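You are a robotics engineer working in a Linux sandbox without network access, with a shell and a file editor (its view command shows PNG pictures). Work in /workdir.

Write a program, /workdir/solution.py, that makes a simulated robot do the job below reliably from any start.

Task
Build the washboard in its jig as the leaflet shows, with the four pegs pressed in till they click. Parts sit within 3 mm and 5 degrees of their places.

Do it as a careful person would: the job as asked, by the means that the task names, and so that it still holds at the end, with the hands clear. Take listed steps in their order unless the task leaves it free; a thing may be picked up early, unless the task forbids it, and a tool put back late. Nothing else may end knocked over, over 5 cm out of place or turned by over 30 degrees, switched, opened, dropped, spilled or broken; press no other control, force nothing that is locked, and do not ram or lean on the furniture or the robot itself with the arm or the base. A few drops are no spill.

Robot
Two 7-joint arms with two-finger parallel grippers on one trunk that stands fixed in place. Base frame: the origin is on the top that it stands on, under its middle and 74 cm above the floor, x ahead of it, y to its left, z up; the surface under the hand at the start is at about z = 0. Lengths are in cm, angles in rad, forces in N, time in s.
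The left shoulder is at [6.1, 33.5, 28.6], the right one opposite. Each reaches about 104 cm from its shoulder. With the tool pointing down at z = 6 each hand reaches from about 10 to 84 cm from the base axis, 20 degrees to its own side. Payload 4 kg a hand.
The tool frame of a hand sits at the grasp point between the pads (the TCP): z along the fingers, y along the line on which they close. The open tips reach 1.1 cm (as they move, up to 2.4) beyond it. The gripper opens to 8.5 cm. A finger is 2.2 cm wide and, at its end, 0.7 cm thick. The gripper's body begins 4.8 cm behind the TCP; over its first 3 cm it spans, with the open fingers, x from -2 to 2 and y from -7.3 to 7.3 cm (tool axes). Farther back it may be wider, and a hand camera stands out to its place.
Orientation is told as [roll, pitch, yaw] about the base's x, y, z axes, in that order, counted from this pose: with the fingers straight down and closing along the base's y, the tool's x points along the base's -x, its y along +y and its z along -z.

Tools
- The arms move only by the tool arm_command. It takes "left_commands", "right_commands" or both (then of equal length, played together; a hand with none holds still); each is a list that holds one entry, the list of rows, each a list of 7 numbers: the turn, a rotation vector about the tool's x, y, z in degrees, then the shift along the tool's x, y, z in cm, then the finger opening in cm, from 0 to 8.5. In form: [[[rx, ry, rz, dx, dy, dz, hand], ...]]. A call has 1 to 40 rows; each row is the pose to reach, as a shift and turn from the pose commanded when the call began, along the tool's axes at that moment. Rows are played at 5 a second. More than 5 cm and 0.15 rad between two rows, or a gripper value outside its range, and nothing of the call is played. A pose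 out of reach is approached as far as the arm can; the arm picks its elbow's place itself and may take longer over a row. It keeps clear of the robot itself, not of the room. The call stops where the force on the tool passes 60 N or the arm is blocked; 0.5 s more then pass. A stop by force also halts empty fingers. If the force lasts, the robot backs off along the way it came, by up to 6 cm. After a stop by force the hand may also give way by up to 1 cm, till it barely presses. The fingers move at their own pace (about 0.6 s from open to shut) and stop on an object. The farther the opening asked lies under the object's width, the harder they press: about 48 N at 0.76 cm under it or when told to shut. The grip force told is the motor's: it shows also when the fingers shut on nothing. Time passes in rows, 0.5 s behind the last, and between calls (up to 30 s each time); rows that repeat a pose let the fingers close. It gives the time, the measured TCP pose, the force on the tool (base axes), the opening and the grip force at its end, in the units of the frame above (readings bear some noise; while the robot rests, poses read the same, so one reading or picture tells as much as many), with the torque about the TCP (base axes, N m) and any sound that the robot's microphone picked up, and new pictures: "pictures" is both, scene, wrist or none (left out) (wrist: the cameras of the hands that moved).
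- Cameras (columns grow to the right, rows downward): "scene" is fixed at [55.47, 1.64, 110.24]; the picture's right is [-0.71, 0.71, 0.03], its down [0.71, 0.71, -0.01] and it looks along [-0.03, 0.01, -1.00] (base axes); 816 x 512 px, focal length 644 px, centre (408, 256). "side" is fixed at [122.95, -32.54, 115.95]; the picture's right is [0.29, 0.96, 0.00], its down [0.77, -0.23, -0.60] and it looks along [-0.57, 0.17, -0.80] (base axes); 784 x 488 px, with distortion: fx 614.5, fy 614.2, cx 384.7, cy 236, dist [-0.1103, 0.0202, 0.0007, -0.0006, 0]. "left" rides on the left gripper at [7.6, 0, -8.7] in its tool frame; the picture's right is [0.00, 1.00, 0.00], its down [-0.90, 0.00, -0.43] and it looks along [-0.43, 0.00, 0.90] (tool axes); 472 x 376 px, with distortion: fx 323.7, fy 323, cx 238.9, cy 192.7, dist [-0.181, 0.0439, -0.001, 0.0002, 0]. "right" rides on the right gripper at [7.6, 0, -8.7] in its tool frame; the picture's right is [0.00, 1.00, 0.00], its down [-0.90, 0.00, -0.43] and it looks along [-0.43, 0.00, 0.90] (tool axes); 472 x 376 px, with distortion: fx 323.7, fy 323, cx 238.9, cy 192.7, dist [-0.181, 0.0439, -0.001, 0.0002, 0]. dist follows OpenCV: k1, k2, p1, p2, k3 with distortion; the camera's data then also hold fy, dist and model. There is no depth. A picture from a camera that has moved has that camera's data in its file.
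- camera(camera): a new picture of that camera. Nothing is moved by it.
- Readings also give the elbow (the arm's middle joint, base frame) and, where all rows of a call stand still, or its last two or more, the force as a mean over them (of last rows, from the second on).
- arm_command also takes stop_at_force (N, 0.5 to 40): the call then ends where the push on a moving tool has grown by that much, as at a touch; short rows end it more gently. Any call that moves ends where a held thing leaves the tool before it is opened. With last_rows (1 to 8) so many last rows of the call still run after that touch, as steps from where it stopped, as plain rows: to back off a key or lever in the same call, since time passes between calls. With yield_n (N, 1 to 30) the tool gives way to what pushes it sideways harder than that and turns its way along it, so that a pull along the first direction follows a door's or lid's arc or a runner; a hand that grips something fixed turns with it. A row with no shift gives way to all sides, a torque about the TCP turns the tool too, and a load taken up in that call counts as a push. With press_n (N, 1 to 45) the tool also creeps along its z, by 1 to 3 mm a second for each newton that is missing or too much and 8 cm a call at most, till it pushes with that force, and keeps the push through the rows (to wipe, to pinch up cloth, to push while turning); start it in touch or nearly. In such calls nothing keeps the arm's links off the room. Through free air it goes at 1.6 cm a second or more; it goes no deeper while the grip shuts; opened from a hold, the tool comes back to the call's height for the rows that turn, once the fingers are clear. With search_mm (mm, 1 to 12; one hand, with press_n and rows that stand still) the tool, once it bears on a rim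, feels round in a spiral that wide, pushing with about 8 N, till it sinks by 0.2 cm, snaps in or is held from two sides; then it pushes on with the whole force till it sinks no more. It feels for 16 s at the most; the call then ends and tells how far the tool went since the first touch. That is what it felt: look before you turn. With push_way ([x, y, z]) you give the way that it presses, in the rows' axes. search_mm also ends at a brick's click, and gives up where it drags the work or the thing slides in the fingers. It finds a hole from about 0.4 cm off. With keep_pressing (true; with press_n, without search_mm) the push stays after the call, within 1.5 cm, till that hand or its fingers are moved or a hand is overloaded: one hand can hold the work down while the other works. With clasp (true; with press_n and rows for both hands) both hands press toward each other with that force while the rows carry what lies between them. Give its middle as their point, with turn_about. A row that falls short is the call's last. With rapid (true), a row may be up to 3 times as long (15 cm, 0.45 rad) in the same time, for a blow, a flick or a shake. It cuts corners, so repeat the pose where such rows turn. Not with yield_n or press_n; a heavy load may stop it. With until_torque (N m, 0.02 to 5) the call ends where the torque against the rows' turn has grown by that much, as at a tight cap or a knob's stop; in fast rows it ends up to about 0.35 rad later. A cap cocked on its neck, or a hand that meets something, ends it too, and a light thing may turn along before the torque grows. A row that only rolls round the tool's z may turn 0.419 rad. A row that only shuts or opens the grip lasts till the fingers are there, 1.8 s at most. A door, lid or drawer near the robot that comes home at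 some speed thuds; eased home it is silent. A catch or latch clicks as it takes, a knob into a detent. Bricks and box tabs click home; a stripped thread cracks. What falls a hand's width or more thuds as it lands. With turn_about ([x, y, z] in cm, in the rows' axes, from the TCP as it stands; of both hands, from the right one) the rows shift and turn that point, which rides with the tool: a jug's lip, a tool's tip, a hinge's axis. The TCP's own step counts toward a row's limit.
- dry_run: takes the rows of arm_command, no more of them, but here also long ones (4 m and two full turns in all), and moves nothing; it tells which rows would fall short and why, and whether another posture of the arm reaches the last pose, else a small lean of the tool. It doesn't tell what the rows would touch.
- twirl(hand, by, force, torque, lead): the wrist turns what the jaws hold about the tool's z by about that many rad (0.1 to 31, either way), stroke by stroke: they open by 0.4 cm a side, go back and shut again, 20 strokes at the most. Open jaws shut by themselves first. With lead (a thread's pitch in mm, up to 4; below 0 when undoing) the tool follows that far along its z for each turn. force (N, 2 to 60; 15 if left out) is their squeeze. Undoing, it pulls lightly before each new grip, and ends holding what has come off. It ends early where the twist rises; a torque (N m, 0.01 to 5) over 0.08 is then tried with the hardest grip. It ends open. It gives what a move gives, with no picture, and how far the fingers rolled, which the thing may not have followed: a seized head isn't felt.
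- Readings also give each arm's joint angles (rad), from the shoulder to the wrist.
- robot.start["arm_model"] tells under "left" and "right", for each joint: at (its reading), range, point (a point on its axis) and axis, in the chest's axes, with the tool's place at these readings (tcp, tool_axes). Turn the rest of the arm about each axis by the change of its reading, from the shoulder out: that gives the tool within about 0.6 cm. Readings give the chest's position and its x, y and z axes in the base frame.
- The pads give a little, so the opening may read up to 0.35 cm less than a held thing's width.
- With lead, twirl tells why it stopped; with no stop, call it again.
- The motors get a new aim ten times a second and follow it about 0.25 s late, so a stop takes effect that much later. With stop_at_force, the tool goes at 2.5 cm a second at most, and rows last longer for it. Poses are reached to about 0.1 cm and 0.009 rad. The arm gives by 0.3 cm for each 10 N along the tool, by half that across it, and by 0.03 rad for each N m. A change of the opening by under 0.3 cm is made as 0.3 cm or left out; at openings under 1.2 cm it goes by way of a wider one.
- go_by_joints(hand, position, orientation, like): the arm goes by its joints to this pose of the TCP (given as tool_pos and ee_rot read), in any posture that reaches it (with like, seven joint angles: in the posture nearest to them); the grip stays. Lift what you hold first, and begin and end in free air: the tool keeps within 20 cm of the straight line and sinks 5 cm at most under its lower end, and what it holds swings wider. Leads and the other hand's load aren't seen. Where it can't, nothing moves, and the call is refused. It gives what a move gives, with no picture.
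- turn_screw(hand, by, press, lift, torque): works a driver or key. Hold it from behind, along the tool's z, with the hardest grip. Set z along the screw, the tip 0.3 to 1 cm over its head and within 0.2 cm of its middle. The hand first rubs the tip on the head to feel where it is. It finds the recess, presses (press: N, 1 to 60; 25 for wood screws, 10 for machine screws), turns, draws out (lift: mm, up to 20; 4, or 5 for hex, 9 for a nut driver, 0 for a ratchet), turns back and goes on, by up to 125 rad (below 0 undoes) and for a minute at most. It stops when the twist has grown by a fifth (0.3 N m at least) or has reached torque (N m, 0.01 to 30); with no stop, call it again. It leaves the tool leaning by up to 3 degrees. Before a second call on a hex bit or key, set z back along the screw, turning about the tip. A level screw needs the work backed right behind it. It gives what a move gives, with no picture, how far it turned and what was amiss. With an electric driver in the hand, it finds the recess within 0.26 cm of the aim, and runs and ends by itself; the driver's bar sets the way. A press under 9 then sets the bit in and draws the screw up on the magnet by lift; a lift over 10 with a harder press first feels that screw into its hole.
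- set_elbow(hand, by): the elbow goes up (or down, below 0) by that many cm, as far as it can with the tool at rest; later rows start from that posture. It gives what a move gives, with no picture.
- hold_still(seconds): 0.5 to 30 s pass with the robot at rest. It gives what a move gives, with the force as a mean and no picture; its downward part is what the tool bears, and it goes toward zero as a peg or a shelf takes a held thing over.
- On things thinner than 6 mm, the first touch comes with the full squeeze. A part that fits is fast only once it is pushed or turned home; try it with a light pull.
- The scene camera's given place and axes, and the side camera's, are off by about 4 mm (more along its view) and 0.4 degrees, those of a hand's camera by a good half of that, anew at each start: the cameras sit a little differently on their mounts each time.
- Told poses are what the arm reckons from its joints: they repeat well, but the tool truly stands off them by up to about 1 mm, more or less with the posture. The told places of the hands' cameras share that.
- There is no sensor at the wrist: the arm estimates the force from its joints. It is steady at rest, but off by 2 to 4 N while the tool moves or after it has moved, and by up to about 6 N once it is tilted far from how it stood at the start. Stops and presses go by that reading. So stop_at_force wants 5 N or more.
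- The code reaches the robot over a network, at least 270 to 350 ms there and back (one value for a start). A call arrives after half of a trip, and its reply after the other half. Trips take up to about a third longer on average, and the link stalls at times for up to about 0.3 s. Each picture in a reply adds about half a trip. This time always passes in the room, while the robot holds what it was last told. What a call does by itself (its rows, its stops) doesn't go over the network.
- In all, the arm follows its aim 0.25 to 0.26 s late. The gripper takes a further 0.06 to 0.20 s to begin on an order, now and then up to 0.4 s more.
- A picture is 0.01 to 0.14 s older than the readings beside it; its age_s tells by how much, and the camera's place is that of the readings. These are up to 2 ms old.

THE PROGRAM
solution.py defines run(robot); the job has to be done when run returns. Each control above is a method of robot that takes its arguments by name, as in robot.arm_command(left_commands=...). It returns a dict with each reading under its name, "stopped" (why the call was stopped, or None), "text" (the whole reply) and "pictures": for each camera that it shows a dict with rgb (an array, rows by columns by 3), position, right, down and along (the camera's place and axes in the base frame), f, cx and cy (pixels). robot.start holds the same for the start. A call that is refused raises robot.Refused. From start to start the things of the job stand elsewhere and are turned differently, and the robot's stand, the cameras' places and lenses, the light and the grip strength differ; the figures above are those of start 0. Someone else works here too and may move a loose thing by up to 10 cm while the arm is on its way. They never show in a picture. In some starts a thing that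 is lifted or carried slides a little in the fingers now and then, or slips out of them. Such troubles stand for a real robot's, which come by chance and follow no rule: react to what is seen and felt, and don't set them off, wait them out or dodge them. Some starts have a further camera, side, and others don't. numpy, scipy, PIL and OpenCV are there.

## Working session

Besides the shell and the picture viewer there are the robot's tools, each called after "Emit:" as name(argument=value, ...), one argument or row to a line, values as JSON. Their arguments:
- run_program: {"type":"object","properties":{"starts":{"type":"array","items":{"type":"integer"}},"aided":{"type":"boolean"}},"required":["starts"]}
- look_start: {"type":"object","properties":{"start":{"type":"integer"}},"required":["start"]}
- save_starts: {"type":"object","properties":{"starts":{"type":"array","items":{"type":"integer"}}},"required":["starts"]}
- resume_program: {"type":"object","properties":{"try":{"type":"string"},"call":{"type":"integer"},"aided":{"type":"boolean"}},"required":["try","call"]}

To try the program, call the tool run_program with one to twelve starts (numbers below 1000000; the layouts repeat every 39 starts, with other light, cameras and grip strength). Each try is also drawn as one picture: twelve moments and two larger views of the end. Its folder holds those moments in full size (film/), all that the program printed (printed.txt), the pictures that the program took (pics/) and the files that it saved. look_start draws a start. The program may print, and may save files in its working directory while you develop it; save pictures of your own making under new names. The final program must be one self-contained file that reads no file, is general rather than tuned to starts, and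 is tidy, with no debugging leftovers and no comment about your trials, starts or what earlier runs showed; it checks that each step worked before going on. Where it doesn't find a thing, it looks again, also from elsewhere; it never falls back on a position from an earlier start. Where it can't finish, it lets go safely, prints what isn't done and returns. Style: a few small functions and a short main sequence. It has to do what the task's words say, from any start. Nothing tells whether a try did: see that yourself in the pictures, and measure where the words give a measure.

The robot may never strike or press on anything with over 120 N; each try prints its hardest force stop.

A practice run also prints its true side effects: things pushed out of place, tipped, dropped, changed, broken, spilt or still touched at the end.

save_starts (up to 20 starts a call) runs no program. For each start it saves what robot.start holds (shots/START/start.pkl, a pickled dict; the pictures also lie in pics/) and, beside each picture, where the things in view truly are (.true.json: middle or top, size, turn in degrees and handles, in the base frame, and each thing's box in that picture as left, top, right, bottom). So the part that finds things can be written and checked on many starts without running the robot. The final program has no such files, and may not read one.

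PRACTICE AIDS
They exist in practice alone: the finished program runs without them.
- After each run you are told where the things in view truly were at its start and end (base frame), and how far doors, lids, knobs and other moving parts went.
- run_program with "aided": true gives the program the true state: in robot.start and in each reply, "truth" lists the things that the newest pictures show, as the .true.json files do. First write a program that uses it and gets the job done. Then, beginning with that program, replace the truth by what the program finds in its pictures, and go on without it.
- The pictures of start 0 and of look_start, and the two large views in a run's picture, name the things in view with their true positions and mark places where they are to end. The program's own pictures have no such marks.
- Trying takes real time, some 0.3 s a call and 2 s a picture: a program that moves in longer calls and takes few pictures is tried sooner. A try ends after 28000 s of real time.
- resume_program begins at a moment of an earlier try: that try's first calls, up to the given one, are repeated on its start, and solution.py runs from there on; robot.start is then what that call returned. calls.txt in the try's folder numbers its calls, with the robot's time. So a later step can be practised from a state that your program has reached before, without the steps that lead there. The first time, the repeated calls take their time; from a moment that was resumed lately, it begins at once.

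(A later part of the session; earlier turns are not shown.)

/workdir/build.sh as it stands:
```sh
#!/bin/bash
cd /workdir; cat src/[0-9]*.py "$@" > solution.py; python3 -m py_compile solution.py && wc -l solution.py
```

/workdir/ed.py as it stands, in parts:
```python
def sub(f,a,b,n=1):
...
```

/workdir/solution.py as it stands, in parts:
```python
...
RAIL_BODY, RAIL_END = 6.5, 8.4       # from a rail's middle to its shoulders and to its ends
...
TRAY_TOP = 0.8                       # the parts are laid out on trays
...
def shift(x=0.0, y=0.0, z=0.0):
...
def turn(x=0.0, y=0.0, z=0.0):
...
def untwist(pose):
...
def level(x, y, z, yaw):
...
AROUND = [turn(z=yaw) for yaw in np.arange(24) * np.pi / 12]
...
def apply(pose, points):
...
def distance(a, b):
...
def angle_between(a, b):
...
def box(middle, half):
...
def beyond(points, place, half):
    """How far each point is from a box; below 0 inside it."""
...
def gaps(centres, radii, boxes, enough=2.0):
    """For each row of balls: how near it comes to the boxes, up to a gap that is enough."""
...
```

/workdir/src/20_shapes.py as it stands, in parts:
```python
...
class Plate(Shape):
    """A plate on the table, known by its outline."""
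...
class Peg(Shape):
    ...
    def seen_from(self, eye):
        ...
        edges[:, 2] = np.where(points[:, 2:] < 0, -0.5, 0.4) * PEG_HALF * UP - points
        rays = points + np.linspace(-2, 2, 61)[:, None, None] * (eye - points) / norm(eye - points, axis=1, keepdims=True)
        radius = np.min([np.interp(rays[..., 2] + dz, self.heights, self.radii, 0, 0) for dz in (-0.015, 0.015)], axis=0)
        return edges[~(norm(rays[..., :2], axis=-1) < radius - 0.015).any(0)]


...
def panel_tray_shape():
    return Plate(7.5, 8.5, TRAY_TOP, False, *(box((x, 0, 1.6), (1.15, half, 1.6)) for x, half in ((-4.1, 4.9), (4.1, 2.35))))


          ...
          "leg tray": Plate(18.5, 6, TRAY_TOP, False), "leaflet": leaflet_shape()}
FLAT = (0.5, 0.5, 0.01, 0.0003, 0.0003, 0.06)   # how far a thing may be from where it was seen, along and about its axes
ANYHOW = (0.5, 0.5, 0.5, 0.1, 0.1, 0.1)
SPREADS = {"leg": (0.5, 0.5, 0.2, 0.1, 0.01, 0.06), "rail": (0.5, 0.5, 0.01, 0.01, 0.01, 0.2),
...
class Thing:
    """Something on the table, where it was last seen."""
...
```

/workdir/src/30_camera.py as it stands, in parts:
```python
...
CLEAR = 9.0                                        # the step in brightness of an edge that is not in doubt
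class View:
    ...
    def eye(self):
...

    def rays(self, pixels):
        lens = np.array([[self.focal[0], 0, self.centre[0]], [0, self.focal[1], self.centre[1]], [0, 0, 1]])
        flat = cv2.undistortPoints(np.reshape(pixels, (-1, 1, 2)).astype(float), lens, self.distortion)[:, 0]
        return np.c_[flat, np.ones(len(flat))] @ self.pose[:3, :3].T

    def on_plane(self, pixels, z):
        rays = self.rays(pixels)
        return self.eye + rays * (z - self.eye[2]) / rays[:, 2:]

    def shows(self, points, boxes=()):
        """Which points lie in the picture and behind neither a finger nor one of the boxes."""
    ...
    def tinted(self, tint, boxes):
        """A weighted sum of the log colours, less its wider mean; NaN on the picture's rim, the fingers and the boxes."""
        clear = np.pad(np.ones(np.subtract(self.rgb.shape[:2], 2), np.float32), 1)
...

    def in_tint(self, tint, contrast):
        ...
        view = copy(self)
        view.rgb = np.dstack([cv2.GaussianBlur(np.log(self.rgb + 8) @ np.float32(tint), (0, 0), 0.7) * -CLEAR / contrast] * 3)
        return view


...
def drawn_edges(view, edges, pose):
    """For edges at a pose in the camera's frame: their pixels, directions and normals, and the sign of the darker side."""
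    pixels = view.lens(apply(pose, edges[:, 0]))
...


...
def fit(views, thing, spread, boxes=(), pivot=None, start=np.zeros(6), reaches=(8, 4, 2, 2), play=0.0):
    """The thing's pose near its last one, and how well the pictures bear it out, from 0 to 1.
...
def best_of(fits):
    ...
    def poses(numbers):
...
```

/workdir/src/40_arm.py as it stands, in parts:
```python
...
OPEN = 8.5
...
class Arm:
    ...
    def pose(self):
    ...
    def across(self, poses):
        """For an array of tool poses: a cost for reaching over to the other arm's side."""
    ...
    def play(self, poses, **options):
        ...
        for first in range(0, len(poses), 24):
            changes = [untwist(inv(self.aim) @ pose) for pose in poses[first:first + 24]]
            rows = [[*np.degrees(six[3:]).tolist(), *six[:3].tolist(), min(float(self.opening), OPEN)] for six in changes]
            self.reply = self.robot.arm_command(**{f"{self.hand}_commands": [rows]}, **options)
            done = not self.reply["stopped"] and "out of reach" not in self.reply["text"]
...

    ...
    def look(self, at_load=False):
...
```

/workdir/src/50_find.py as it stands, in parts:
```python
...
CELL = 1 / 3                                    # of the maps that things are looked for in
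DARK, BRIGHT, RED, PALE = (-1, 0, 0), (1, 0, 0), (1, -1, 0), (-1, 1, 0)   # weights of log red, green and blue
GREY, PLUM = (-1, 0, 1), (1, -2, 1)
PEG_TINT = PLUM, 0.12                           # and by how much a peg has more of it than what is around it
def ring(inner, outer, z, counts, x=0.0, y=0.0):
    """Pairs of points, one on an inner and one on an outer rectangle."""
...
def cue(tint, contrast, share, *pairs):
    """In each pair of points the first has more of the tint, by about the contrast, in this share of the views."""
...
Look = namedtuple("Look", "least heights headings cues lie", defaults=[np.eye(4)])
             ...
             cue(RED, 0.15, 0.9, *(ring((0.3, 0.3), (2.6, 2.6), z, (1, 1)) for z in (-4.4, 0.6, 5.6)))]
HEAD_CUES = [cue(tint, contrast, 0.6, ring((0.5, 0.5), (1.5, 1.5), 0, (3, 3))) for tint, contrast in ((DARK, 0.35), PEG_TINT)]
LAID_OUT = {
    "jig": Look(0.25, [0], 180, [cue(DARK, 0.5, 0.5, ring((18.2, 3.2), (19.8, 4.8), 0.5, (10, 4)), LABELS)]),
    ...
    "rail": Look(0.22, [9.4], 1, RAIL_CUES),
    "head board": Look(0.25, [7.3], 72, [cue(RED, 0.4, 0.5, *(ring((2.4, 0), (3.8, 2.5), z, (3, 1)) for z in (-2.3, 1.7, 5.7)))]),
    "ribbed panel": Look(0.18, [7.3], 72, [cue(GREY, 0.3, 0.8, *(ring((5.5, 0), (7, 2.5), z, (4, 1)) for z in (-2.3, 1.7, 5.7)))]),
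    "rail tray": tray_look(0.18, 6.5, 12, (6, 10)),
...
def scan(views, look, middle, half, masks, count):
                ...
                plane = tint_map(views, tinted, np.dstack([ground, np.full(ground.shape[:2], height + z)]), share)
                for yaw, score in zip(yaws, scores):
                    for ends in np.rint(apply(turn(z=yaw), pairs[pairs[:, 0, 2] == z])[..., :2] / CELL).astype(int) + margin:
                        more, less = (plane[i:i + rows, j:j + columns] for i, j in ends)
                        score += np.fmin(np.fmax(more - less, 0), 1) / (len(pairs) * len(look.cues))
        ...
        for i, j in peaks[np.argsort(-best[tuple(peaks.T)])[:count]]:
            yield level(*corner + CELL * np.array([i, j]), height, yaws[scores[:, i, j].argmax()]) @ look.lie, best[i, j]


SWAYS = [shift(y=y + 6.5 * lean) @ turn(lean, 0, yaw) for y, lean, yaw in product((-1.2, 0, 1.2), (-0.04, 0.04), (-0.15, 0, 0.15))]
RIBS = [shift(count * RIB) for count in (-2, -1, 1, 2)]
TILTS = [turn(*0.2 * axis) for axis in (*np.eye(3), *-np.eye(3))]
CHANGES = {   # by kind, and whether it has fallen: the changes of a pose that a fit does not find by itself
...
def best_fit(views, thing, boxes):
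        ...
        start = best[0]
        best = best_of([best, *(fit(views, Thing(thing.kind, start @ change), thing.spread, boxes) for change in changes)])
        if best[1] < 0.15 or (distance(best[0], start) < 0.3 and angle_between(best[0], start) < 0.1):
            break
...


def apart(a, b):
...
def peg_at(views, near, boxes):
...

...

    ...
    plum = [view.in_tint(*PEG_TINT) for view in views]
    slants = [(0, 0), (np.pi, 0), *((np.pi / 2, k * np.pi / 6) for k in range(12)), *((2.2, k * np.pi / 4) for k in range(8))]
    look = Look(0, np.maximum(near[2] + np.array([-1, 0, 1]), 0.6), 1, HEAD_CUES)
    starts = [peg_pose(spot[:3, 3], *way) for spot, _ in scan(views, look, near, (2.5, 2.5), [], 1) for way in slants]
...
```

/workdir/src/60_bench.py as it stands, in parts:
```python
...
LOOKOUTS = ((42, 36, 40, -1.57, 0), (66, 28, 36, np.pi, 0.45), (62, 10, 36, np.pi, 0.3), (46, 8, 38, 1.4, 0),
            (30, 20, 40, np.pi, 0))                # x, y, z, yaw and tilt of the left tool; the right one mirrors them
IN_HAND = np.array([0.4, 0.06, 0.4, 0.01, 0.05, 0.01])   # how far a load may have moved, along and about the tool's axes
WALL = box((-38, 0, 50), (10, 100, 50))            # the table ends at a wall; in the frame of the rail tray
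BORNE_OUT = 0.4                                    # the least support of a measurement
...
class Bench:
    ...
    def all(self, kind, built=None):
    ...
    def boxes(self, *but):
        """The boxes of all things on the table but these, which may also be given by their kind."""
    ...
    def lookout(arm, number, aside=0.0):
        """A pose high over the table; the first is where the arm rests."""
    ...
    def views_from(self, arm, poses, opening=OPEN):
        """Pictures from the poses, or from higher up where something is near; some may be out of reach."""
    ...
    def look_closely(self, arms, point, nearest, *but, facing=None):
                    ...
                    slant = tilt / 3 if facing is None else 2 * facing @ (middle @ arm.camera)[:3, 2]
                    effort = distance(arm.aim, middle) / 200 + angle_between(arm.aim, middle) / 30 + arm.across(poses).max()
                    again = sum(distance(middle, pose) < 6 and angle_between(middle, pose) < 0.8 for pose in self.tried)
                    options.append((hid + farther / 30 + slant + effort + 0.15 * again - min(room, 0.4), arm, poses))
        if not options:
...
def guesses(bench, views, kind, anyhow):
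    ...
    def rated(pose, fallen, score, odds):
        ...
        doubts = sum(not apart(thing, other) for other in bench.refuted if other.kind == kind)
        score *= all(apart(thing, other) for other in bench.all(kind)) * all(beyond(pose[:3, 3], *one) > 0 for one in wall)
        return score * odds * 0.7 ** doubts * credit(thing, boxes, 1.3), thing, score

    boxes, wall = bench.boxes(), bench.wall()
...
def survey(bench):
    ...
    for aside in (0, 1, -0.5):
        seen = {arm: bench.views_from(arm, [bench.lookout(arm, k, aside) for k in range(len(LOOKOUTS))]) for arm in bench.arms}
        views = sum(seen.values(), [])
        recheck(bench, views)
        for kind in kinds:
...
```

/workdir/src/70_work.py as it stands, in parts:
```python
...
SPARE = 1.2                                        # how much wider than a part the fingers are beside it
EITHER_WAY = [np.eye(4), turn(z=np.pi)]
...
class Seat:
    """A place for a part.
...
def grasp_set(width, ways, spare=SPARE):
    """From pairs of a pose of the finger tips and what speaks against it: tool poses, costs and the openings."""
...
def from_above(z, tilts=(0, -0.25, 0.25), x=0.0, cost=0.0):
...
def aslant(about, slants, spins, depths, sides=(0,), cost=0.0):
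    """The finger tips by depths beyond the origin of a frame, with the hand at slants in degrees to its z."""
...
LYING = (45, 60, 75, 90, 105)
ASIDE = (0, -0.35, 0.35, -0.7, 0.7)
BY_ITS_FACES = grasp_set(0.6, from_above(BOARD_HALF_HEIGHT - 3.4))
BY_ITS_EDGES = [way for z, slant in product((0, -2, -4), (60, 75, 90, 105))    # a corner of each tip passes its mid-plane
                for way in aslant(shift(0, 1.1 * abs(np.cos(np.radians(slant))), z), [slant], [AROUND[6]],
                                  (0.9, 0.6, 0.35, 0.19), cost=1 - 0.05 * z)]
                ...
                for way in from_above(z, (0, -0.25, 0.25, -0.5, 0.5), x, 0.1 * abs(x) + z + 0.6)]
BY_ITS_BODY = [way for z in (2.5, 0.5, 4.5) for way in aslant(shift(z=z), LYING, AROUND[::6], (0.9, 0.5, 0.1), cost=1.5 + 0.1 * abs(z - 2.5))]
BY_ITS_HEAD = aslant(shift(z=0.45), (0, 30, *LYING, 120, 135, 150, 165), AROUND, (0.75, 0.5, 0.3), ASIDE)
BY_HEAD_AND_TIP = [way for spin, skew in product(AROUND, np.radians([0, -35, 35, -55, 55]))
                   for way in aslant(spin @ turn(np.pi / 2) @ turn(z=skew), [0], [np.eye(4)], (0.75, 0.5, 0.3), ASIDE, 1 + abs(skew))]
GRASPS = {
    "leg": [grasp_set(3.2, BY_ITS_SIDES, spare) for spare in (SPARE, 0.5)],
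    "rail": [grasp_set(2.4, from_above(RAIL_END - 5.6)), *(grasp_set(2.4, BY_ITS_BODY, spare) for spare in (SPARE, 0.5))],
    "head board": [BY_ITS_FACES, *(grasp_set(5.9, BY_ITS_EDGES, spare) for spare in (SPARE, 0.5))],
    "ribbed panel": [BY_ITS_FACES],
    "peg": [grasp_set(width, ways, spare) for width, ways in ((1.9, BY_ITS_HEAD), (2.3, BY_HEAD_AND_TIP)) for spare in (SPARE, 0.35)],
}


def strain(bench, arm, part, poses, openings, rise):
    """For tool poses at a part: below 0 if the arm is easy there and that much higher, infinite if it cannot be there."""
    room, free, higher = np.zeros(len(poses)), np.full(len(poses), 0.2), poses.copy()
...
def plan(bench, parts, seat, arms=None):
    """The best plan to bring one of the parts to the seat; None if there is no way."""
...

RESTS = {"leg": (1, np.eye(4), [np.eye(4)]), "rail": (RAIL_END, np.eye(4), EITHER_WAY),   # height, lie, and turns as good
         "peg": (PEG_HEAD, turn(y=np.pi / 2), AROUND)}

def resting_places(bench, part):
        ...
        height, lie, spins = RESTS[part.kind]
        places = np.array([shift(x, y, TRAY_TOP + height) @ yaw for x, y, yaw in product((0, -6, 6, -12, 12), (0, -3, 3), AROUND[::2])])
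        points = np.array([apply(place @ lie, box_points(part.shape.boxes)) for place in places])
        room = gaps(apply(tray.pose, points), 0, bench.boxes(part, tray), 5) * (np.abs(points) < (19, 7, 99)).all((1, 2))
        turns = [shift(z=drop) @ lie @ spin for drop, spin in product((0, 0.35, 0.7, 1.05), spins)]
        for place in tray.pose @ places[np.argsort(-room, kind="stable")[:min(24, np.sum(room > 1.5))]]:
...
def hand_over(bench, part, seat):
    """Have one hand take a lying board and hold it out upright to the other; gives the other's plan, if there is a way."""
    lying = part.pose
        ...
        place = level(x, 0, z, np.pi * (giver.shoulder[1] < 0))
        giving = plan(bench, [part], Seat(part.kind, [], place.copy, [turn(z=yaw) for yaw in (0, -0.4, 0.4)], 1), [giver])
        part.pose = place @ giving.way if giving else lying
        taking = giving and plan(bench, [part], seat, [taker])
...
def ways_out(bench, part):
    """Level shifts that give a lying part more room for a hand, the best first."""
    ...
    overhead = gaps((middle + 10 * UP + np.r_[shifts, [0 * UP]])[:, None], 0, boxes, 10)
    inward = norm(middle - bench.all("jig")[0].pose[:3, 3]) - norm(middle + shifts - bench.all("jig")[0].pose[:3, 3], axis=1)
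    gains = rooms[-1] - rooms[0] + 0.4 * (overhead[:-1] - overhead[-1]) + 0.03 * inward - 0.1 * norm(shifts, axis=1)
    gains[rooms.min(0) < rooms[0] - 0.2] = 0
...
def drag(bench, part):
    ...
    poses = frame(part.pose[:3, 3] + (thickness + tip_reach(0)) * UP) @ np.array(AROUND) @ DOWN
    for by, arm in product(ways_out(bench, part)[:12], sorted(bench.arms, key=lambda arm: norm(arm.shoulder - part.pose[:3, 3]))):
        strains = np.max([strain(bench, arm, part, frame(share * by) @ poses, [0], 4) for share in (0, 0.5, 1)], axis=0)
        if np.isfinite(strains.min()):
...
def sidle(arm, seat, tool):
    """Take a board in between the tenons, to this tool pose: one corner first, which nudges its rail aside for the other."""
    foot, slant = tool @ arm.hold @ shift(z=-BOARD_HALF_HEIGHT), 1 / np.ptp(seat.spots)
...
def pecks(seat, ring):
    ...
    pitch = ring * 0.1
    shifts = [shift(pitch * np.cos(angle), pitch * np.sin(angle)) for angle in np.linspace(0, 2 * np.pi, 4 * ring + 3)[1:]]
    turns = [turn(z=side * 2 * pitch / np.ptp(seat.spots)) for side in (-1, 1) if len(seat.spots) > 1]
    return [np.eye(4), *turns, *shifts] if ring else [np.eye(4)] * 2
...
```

```bash
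cd /workdir && grep -ln on_plane *.py dev/*.py | tr '\n' ' '; cp solution.py /tmp/before_tidy.py; python3 - <<'E'
from ed import *
f='20_shapes.py'
sub(f,'''        rays = points + np.linspace(-2, 2, 61)[:, None, None] * (eye - points) / norm(eye - points, axis=1, keepdims=True)
        radius = np.min([np.interp(rays[..., 2] + dz, self.heights, self.radii, 0, 0) for dz in (-0.015, 0.015)], axis=0)
        return edges[~(norm(rays[..., :2], axis=-1) < radius - 0.015).any(0)]
''','''        toward = (eye - points) / norm(eye - points, axis=1, keepdims=True)
        rays = points + np.linspace(-2, 2, 61)[:, None, None] * toward
        radii = [np.interp(rays[..., 2] + dz, self.heights, self.radii, 0, 0) for dz in (-0.015, 0.015)]
        return edges[~(norm(rays[..., :2], axis=-1) < np.minimum(*radii) - 0.015).any(0)]
''')
sub(f,'''    return Plate(7.5, 8.5, TRAY_TOP, False, *(box((x, 0, 1.6), (1.15, half, 1.6)) for x, half in ((-4.1, 4.9), (4.1, 2.35))))
''','''    holders = [box((x, 0, 1.6), (1.15, half, 1.6)) for x, half in ((-4.1, 4.9), (4.1, 2.35))]
    return Plate(7.5, 8.5, TRAY_TOP, False, *holders)
''')
sub(f,'''FLAT = (0.5, 0.5, 0.01, 0.0003, 0.0003, 0.06)   # how far a thing may be from where it was seen, along and about its axes
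''','''
# How far a thing may be from where it was seen, along and about its axes.
FLAT = (0.5, 0.5, 0.01, 0.0003, 0.0003, 0.06)
''')
f='30_camera.py'
sub(f,'''    def rays(self, pixels):
        lens = np.array([[self.focal[0], 0, self.centre[0]], [0, self.focal[1], self.centre[1]], [0, 0, 1]])
        flat = cv2.undistortPoints(np.reshape(pixels, (-1, 1, 2)).astype(float), lens, self.distortion)[:, 0]
        return np.c_[flat, np.ones(len(flat))] @ self.pose[:3, :3].T

    def on_plane(self, pixels, z):
        rays = self.rays(pixels)
        return self.eye + rays * (z - self.eye[2]) / rays[:, 2:]

''','')
sub(f,'"""A weighted sum of the log colours, less its wider mean; NaN on the picture\'s rim, the fingers and the boxes."""','"""A weighted sum of the log colours, less its wider mean; NaN on the rim, the fingers and the boxes."""')
sub(f,'''        view.rgb = np.dstack([cv2.GaussianBlur(np.log(self.rgb + 8) @ np.float32(tint), (0, 0), 0.7) * -CLEAR / contrast] * 3)
''','''        tinted = cv2.GaussianBlur(np.log(self.rgb + 8) @ np.float32(tint), (0, 0), 0.7)
        view.rgb = np.dstack([tinted * -CLEAR / contrast] * 3)
''')
sub(f,'"""For edges at a pose in the camera\'s frame: their pixels, directions and normals, and the sign of the darker side."""','"""For edges at a pose in the camera\'s frame: pixels, directions, normals, and the sign of the darker side."""')
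f='40_arm.py'
sub(f,'''            changes = [untwist(inv(self.aim) @ pose) for pose in poses[first:first + 24]]
            rows = [[*np.degrees(six[3:]).tolist(), *six[:3].tolist(), min(float(self.opening), OPEN)] for six in changes]
''','''            changes = np.array([untwist(inv(self.aim) @ pose) for pose in poses[first:first + 24]])
            openings = np.full(len(changes), min(self.opening, OPEN))
            rows = np.c_[np.degrees(changes[:, 3:]), changes[:, :3], openings].tolist()
''')
f='50_find.py'
sub(f,'''HEAD_CUES = [cue(tint, contrast, 0.6, ring((0.5, 0.5), (1.5, 1.5), 0, (3, 3))) for tint, contrast in ((DARK, 0.35), PEG_TINT)]
''','''HEAD_CUES = [cue(*tint, 0.6, ring((0.5, 0.5), (1.5, 1.5), 0, (3, 3))) for tint in ((DARK, 0.35), PEG_TINT)]
BOARD_CUES = [cue(RED, 0.4, 0.5, *(ring((2.4, 0), (3.8, 2.5), z, (3, 1)) for z in (-2.3, 1.7, 5.7)))]
PANEL_CUES = [cue(GREY, 0.3, 0.8, *(ring((5.5, 0), (7, 2.5), z, (4, 1)) for z in (-2.3, 1.7, 5.7)))]
''')
sub(f,'''Look(0.25, [7.3], 72, [cue(RED, 0.4, 0.5, *(ring((2.4, 0), (3.8, 2.5), z, (3, 1)) for z in (-2.3, 1.7, 5.7)))]),''','''Look(0.25, [7.3], 72, BOARD_CUES),''')
sub(f,'''Look(0.18, [7.3], 72, [cue(GREY, 0.3, 0.8, *(ring((5.5, 0), (7, 2.5), z, (4, 1)) for z in (-2.3, 1.7, 5.7)))]),''','''Look(0.18, [7.3], 72, PANEL_CUES),''')
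sub(f,'''                for yaw, score in zip(yaws, scores):
                    for ends in np.rint(apply(turn(z=yaw), pairs[pairs[:, 0, 2] == z])[..., :2] / CELL).astype(int) + margin:
''','''                in_plane = pairs[pairs[:, 0, 2] == z]
                for yaw, score in zip(yaws, scores):
                    for ends in np.rint(apply(turn(z=yaw), in_plane)[..., :2] / CELL).astype(int) + margin:
''')
sub(f,'''            yield level(*corner + CELL * np.array([i, j]), height, yaws[scores[:, i, j].argmax()]) @ look.lie, best[i, j]
''','''            pose = level(*corner + CELL * np.array([i, j]), height, yaws[scores[:, i, j].argmax()])
            yield pose @ look.lie, best[i, j]
''')
sub(f,'''SWAYS = [shift(y=y + 6.5 * lean) @ turn(lean, 0, yaw) for y, lean, yaw in product((-1.2, 0, 1.2), (-0.04, 0.04), (-0.15, 0, 0.15))]
''','''SWAYS = [shift(y=y + 6.5 * lean) @ turn(lean, 0, yaw)
         for y, lean, yaw in product((-1.2, 0, 1.2), (-0.04, 0.04), (-0.15, 0, 0.15))]
''')
sub(f,'''        best = best_of([best, *(fit(views, Thing(thing.kind, start @ change), thing.spread, boxes) for change in changes)])
''','''        fits = [fit(views, Thing(thing.kind, start @ change), thing.spread, boxes) for change in changes]
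        best = best_of([best, *fits])
''')
sub(f,'''    slants = [(0, 0), (np.pi, 0), *((np.pi / 2, k * np.pi / 6) for k in range(12)), *((2.2, k * np.pi / 4) for k in range(8))]
''','''    slants = [(slant, k * 2 * np.pi / count) for slant, count in ((0, 1), (np.pi, 1), (np.pi / 2, 12), (2.2, 8))
              for k in range(count)]
''')
f='60_bench.py'
sub(f,'''IN_HAND = np.array([0.4, 0.06, 0.4, 0.01, 0.05, 0.01])   # how far a load may have moved, along and about the tool's axes
''','''IN_HAND = np.array([0.4, 0.06, 0.4, 0.01, 0.05, 0.01])   # how far a load may move, along and about the tool's axes
''')
sub(f,'''                    effort = distance(arm.aim, middle) / 200 + angle_between(arm.aim, middle) / 30 + arm.across(poses).max()
''','''                    effort = distance(arm.aim, middle) / 200 + angle_between(arm.aim, middle) / 30
                    effort += arm.across(poses).max()
''')
sub(f,'''        score *= all(apart(thing, other) for other in bench.all(kind)) * all(beyond(pose[:3, 3], *one) > 0 for one in wall)
''','''        score *= all(apart(thing, other) for other in bench.all(kind))
        score *= all(beyond(pose[:3, 3], *one) > 0 for one in wall)
''')
sub(f,'''        seen = {arm: bench.views_from(arm, [bench.lookout(arm, k, aside) for k in range(len(LOOKOUTS))]) for arm in bench.arms}
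''','''        seen = {arm: bench.views_from(arm, [bench.lookout(arm, k, aside) for k in range(len(LOOKOUTS))])
                for arm in bench.arms}
''')
f='70_work.py'
sub(f,'''BY_ITS_EDGES = [way for z, slant in product((0, -2, -4), (60, 75, 90, 105))    # a corner of each tip passes its mid-plane
''','''BY_ITS_EDGES = [way for z, slant in product((0, -2, -4), (60, 75, 90, 105))    # a tip's corner passes its mid-plane
''')
sub(f,'''BY_ITS_BODY = [way for z in (2.5, 0.5, 4.5) for way in aslant(shift(z=z), LYING, AROUND[::6], (0.9, 0.5, 0.1), cost=1.5 + 0.1 * abs(z - 2.5))]
''','''BY_ITS_BODY = [way for z in (2.5, 0.5, 4.5)
               for way in aslant(shift(z=z), LYING, AROUND[::6], (0.9, 0.5, 0.1), cost=1.5 + 0.1 * abs(z - 2.5))]
''')
sub(f,'''                   for way in aslant(spin @ turn(np.pi / 2) @ turn(z=skew), [0], [np.eye(4)], (0.75, 0.5, 0.3), ASIDE, 1 + abs(skew))]
''','''                   for way in aslant(spin @ turn(np.pi / 2) @ turn(z=skew), [0], [np.eye(4)], (0.75, 0.5, 0.3), ASIDE,
                                     cost=1 + abs(skew))]
''')
sub(f,'''    "rail": [grasp_set(2.4, from_above(RAIL_END - 5.6)), *(grasp_set(2.4, BY_ITS_BODY, spare) for spare in (SPARE, 0.5))],
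''','''    "rail": [grasp_set(2.4, from_above(RAIL_END - 5.6)),
             *(grasp_set(2.4, BY_ITS_BODY, spare) for spare in (SPARE, 0.5))],
''')
sub(f,'''    "peg": [grasp_set(width, ways, spare) for width, ways in ((1.9, BY_ITS_HEAD), (2.3, BY_HEAD_AND_TIP)) for spare in (SPARE, 0.35)],
''','''    "peg": [grasp_set(width, ways, spare)
            for width, ways in ((1.9, BY_ITS_HEAD), (2.3, BY_HEAD_AND_TIP)) for spare in (SPARE, 0.35)],
''')
sub(f,'"""For tool poses at a part: below 0 if the arm is easy there and that much higher, infinite if it cannot be there."""','"""For tool poses at a part: below 0 if the arm is easy there and higher by rise, infinite if it can\'t be there."""')
sub(f,'''RESTS = {"leg": (1, np.eye(4), [np.eye(4)]), "rail": (RAIL_END, np.eye(4), EITHER_WAY),   # height, lie, and turns as good
''','''# How a part is set down: the height of its origin, its lie, and the turns of it that are as good.
RESTS = {"leg": (1, np.eye(4), [np.eye(4)]), "rail": (RAIL_END, np.eye(4), EITHER_WAY),
''')
sub(f,'''        places = np.array([shift(x, y, TRAY_TOP + height) @ yaw for x, y, yaw in product((0, -6, 6, -12, 12), (0, -3, 3), AROUND[::2])])
''','''        places = np.array([shift(x, y, TRAY_TOP + height) @ yaw
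                           for x, y, yaw in product((0, -6, 6, -12, 12), (0, -3, 3), AROUND[::2])])
''')
sub(f,'''        room = gaps(apply(tray.pose, points), 0, bench.boxes(part, tray), 5) * (np.abs(points) < (19, 7, 99)).all((1, 2))
''','''        on_tray = (np.abs(points[..., :2]) < (19, 7)).all((1, 2))
        room = on_tray * gaps(apply(tray.pose, points), 0, bench.boxes(part, tray), 5)
''')
sub(f,'"""Have one hand take a lying board and hold it out upright to the other; gives the other\'s plan, if there is a way."""','"""Have one hand take a lying board and hold it out upright to the other; gives the other\'s plan, or None."""')
sub(f,'''        giving = plan(bench, [part], Seat(part.kind, [], place.copy, [turn(z=yaw) for yaw in (0, -0.4, 0.4)], 1), [giver])
''','''        held_out = Seat(part.kind, [], place.copy, [turn(z=yaw) for yaw in (0, -0.4, 0.4)], 1)
        giving = plan(bench, [part], held_out, [giver])
''')
sub(f,'''    inward = norm(middle - bench.all("jig")[0].pose[:3, 3]) - norm(middle + shifts - bench.all("jig")[0].pose[:3, 3], axis=1)
''','''    outward = middle - bench.all("jig")[0].pose[:3, 3]
    inward = norm(outward) - norm(outward + shifts, axis=1)
''')
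sub(f,'''    for by, arm in product(ways_out(bench, part)[:12], sorted(bench.arms, key=lambda arm: norm(arm.shoulder - part.pose[:3, 3]))):
''','''    arms = sorted(bench.arms, key=lambda arm: norm(arm.shoulder - part.pose[:3, 3]))
    for by, arm in product(ways_out(bench, part)[:12], arms):
''')
sub(f,'"""Take a board in between the tenons, to this tool pose: one corner first, which nudges its rail aside for the other."""','"""Take a board in between the tenons, to this tool pose: one corner first, which nudges its rail aside."""')
sub(f,'''    shifts = [shift(pitch * np.cos(angle), pitch * np.sin(angle)) for angle in np.linspace(0, 2 * np.pi, 4 * ring + 3)[1:]]
''','''    angles = np.linspace(0, 2 * np.pi, 4 * ring + 3)[1:]
    shifts = [shift(pitch * np.cos(angle), pitch * np.sin(angle)) for angle in angles]
''')
E
awk 'length>120 {print FILENAME":"FNR": "length}' src/*.py; grep -n "\.rays(" src/*.py; ./build.sh; OMP_NUM_THREADS=1 python3 smoke.py 0 6 13 2>&1 | grep -v Gimbal | cut -c1-200;  OMP_NUM_THREADS=1 python3 smoke.py drop=head_board 1 10 2>&1 | grep -v Gimbal | cut -c1-200
```

```text
solution.py t_chg.py 1906 solution.py
0: t881 n502 cpu11 lle rra rra rra rra rhe rri rle rpe75 rpe0 rpe75 rpe0 | OK
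6: t885 n503 cpu10 lle rra rra rra rra lhe lri rle rpe0 rpe0 rpe0 rpe0 | OK
13: t1091 n602 cpu26 lle rra rra rra rra lhe lri rle rpe90 down rpe90 lpe120 down rpe45 rpe60 down rpe75 rpe0 | OK
1: t1072 n595 cpu14 lle rra rra rra rra lhe DROP(54,-3,1.1) lhe90 Hr20 lri rle rpe0 rpe0 rpe75 rpe0 | the head board slipped out of the hand ; OK
10: t1177 n640 cpu40 rle rra rra rra rra lhe DROP(33,-8,0.3) drag2 lhe60 Hr20 lri rle rpe0 rpe75 rpe90 down rpe75 lpe0 | the head board slipped out of the hand ; OK
```

```bash
cd /workdir && ./build.sh dev/log.py
```

```text
2045 solution.py
```

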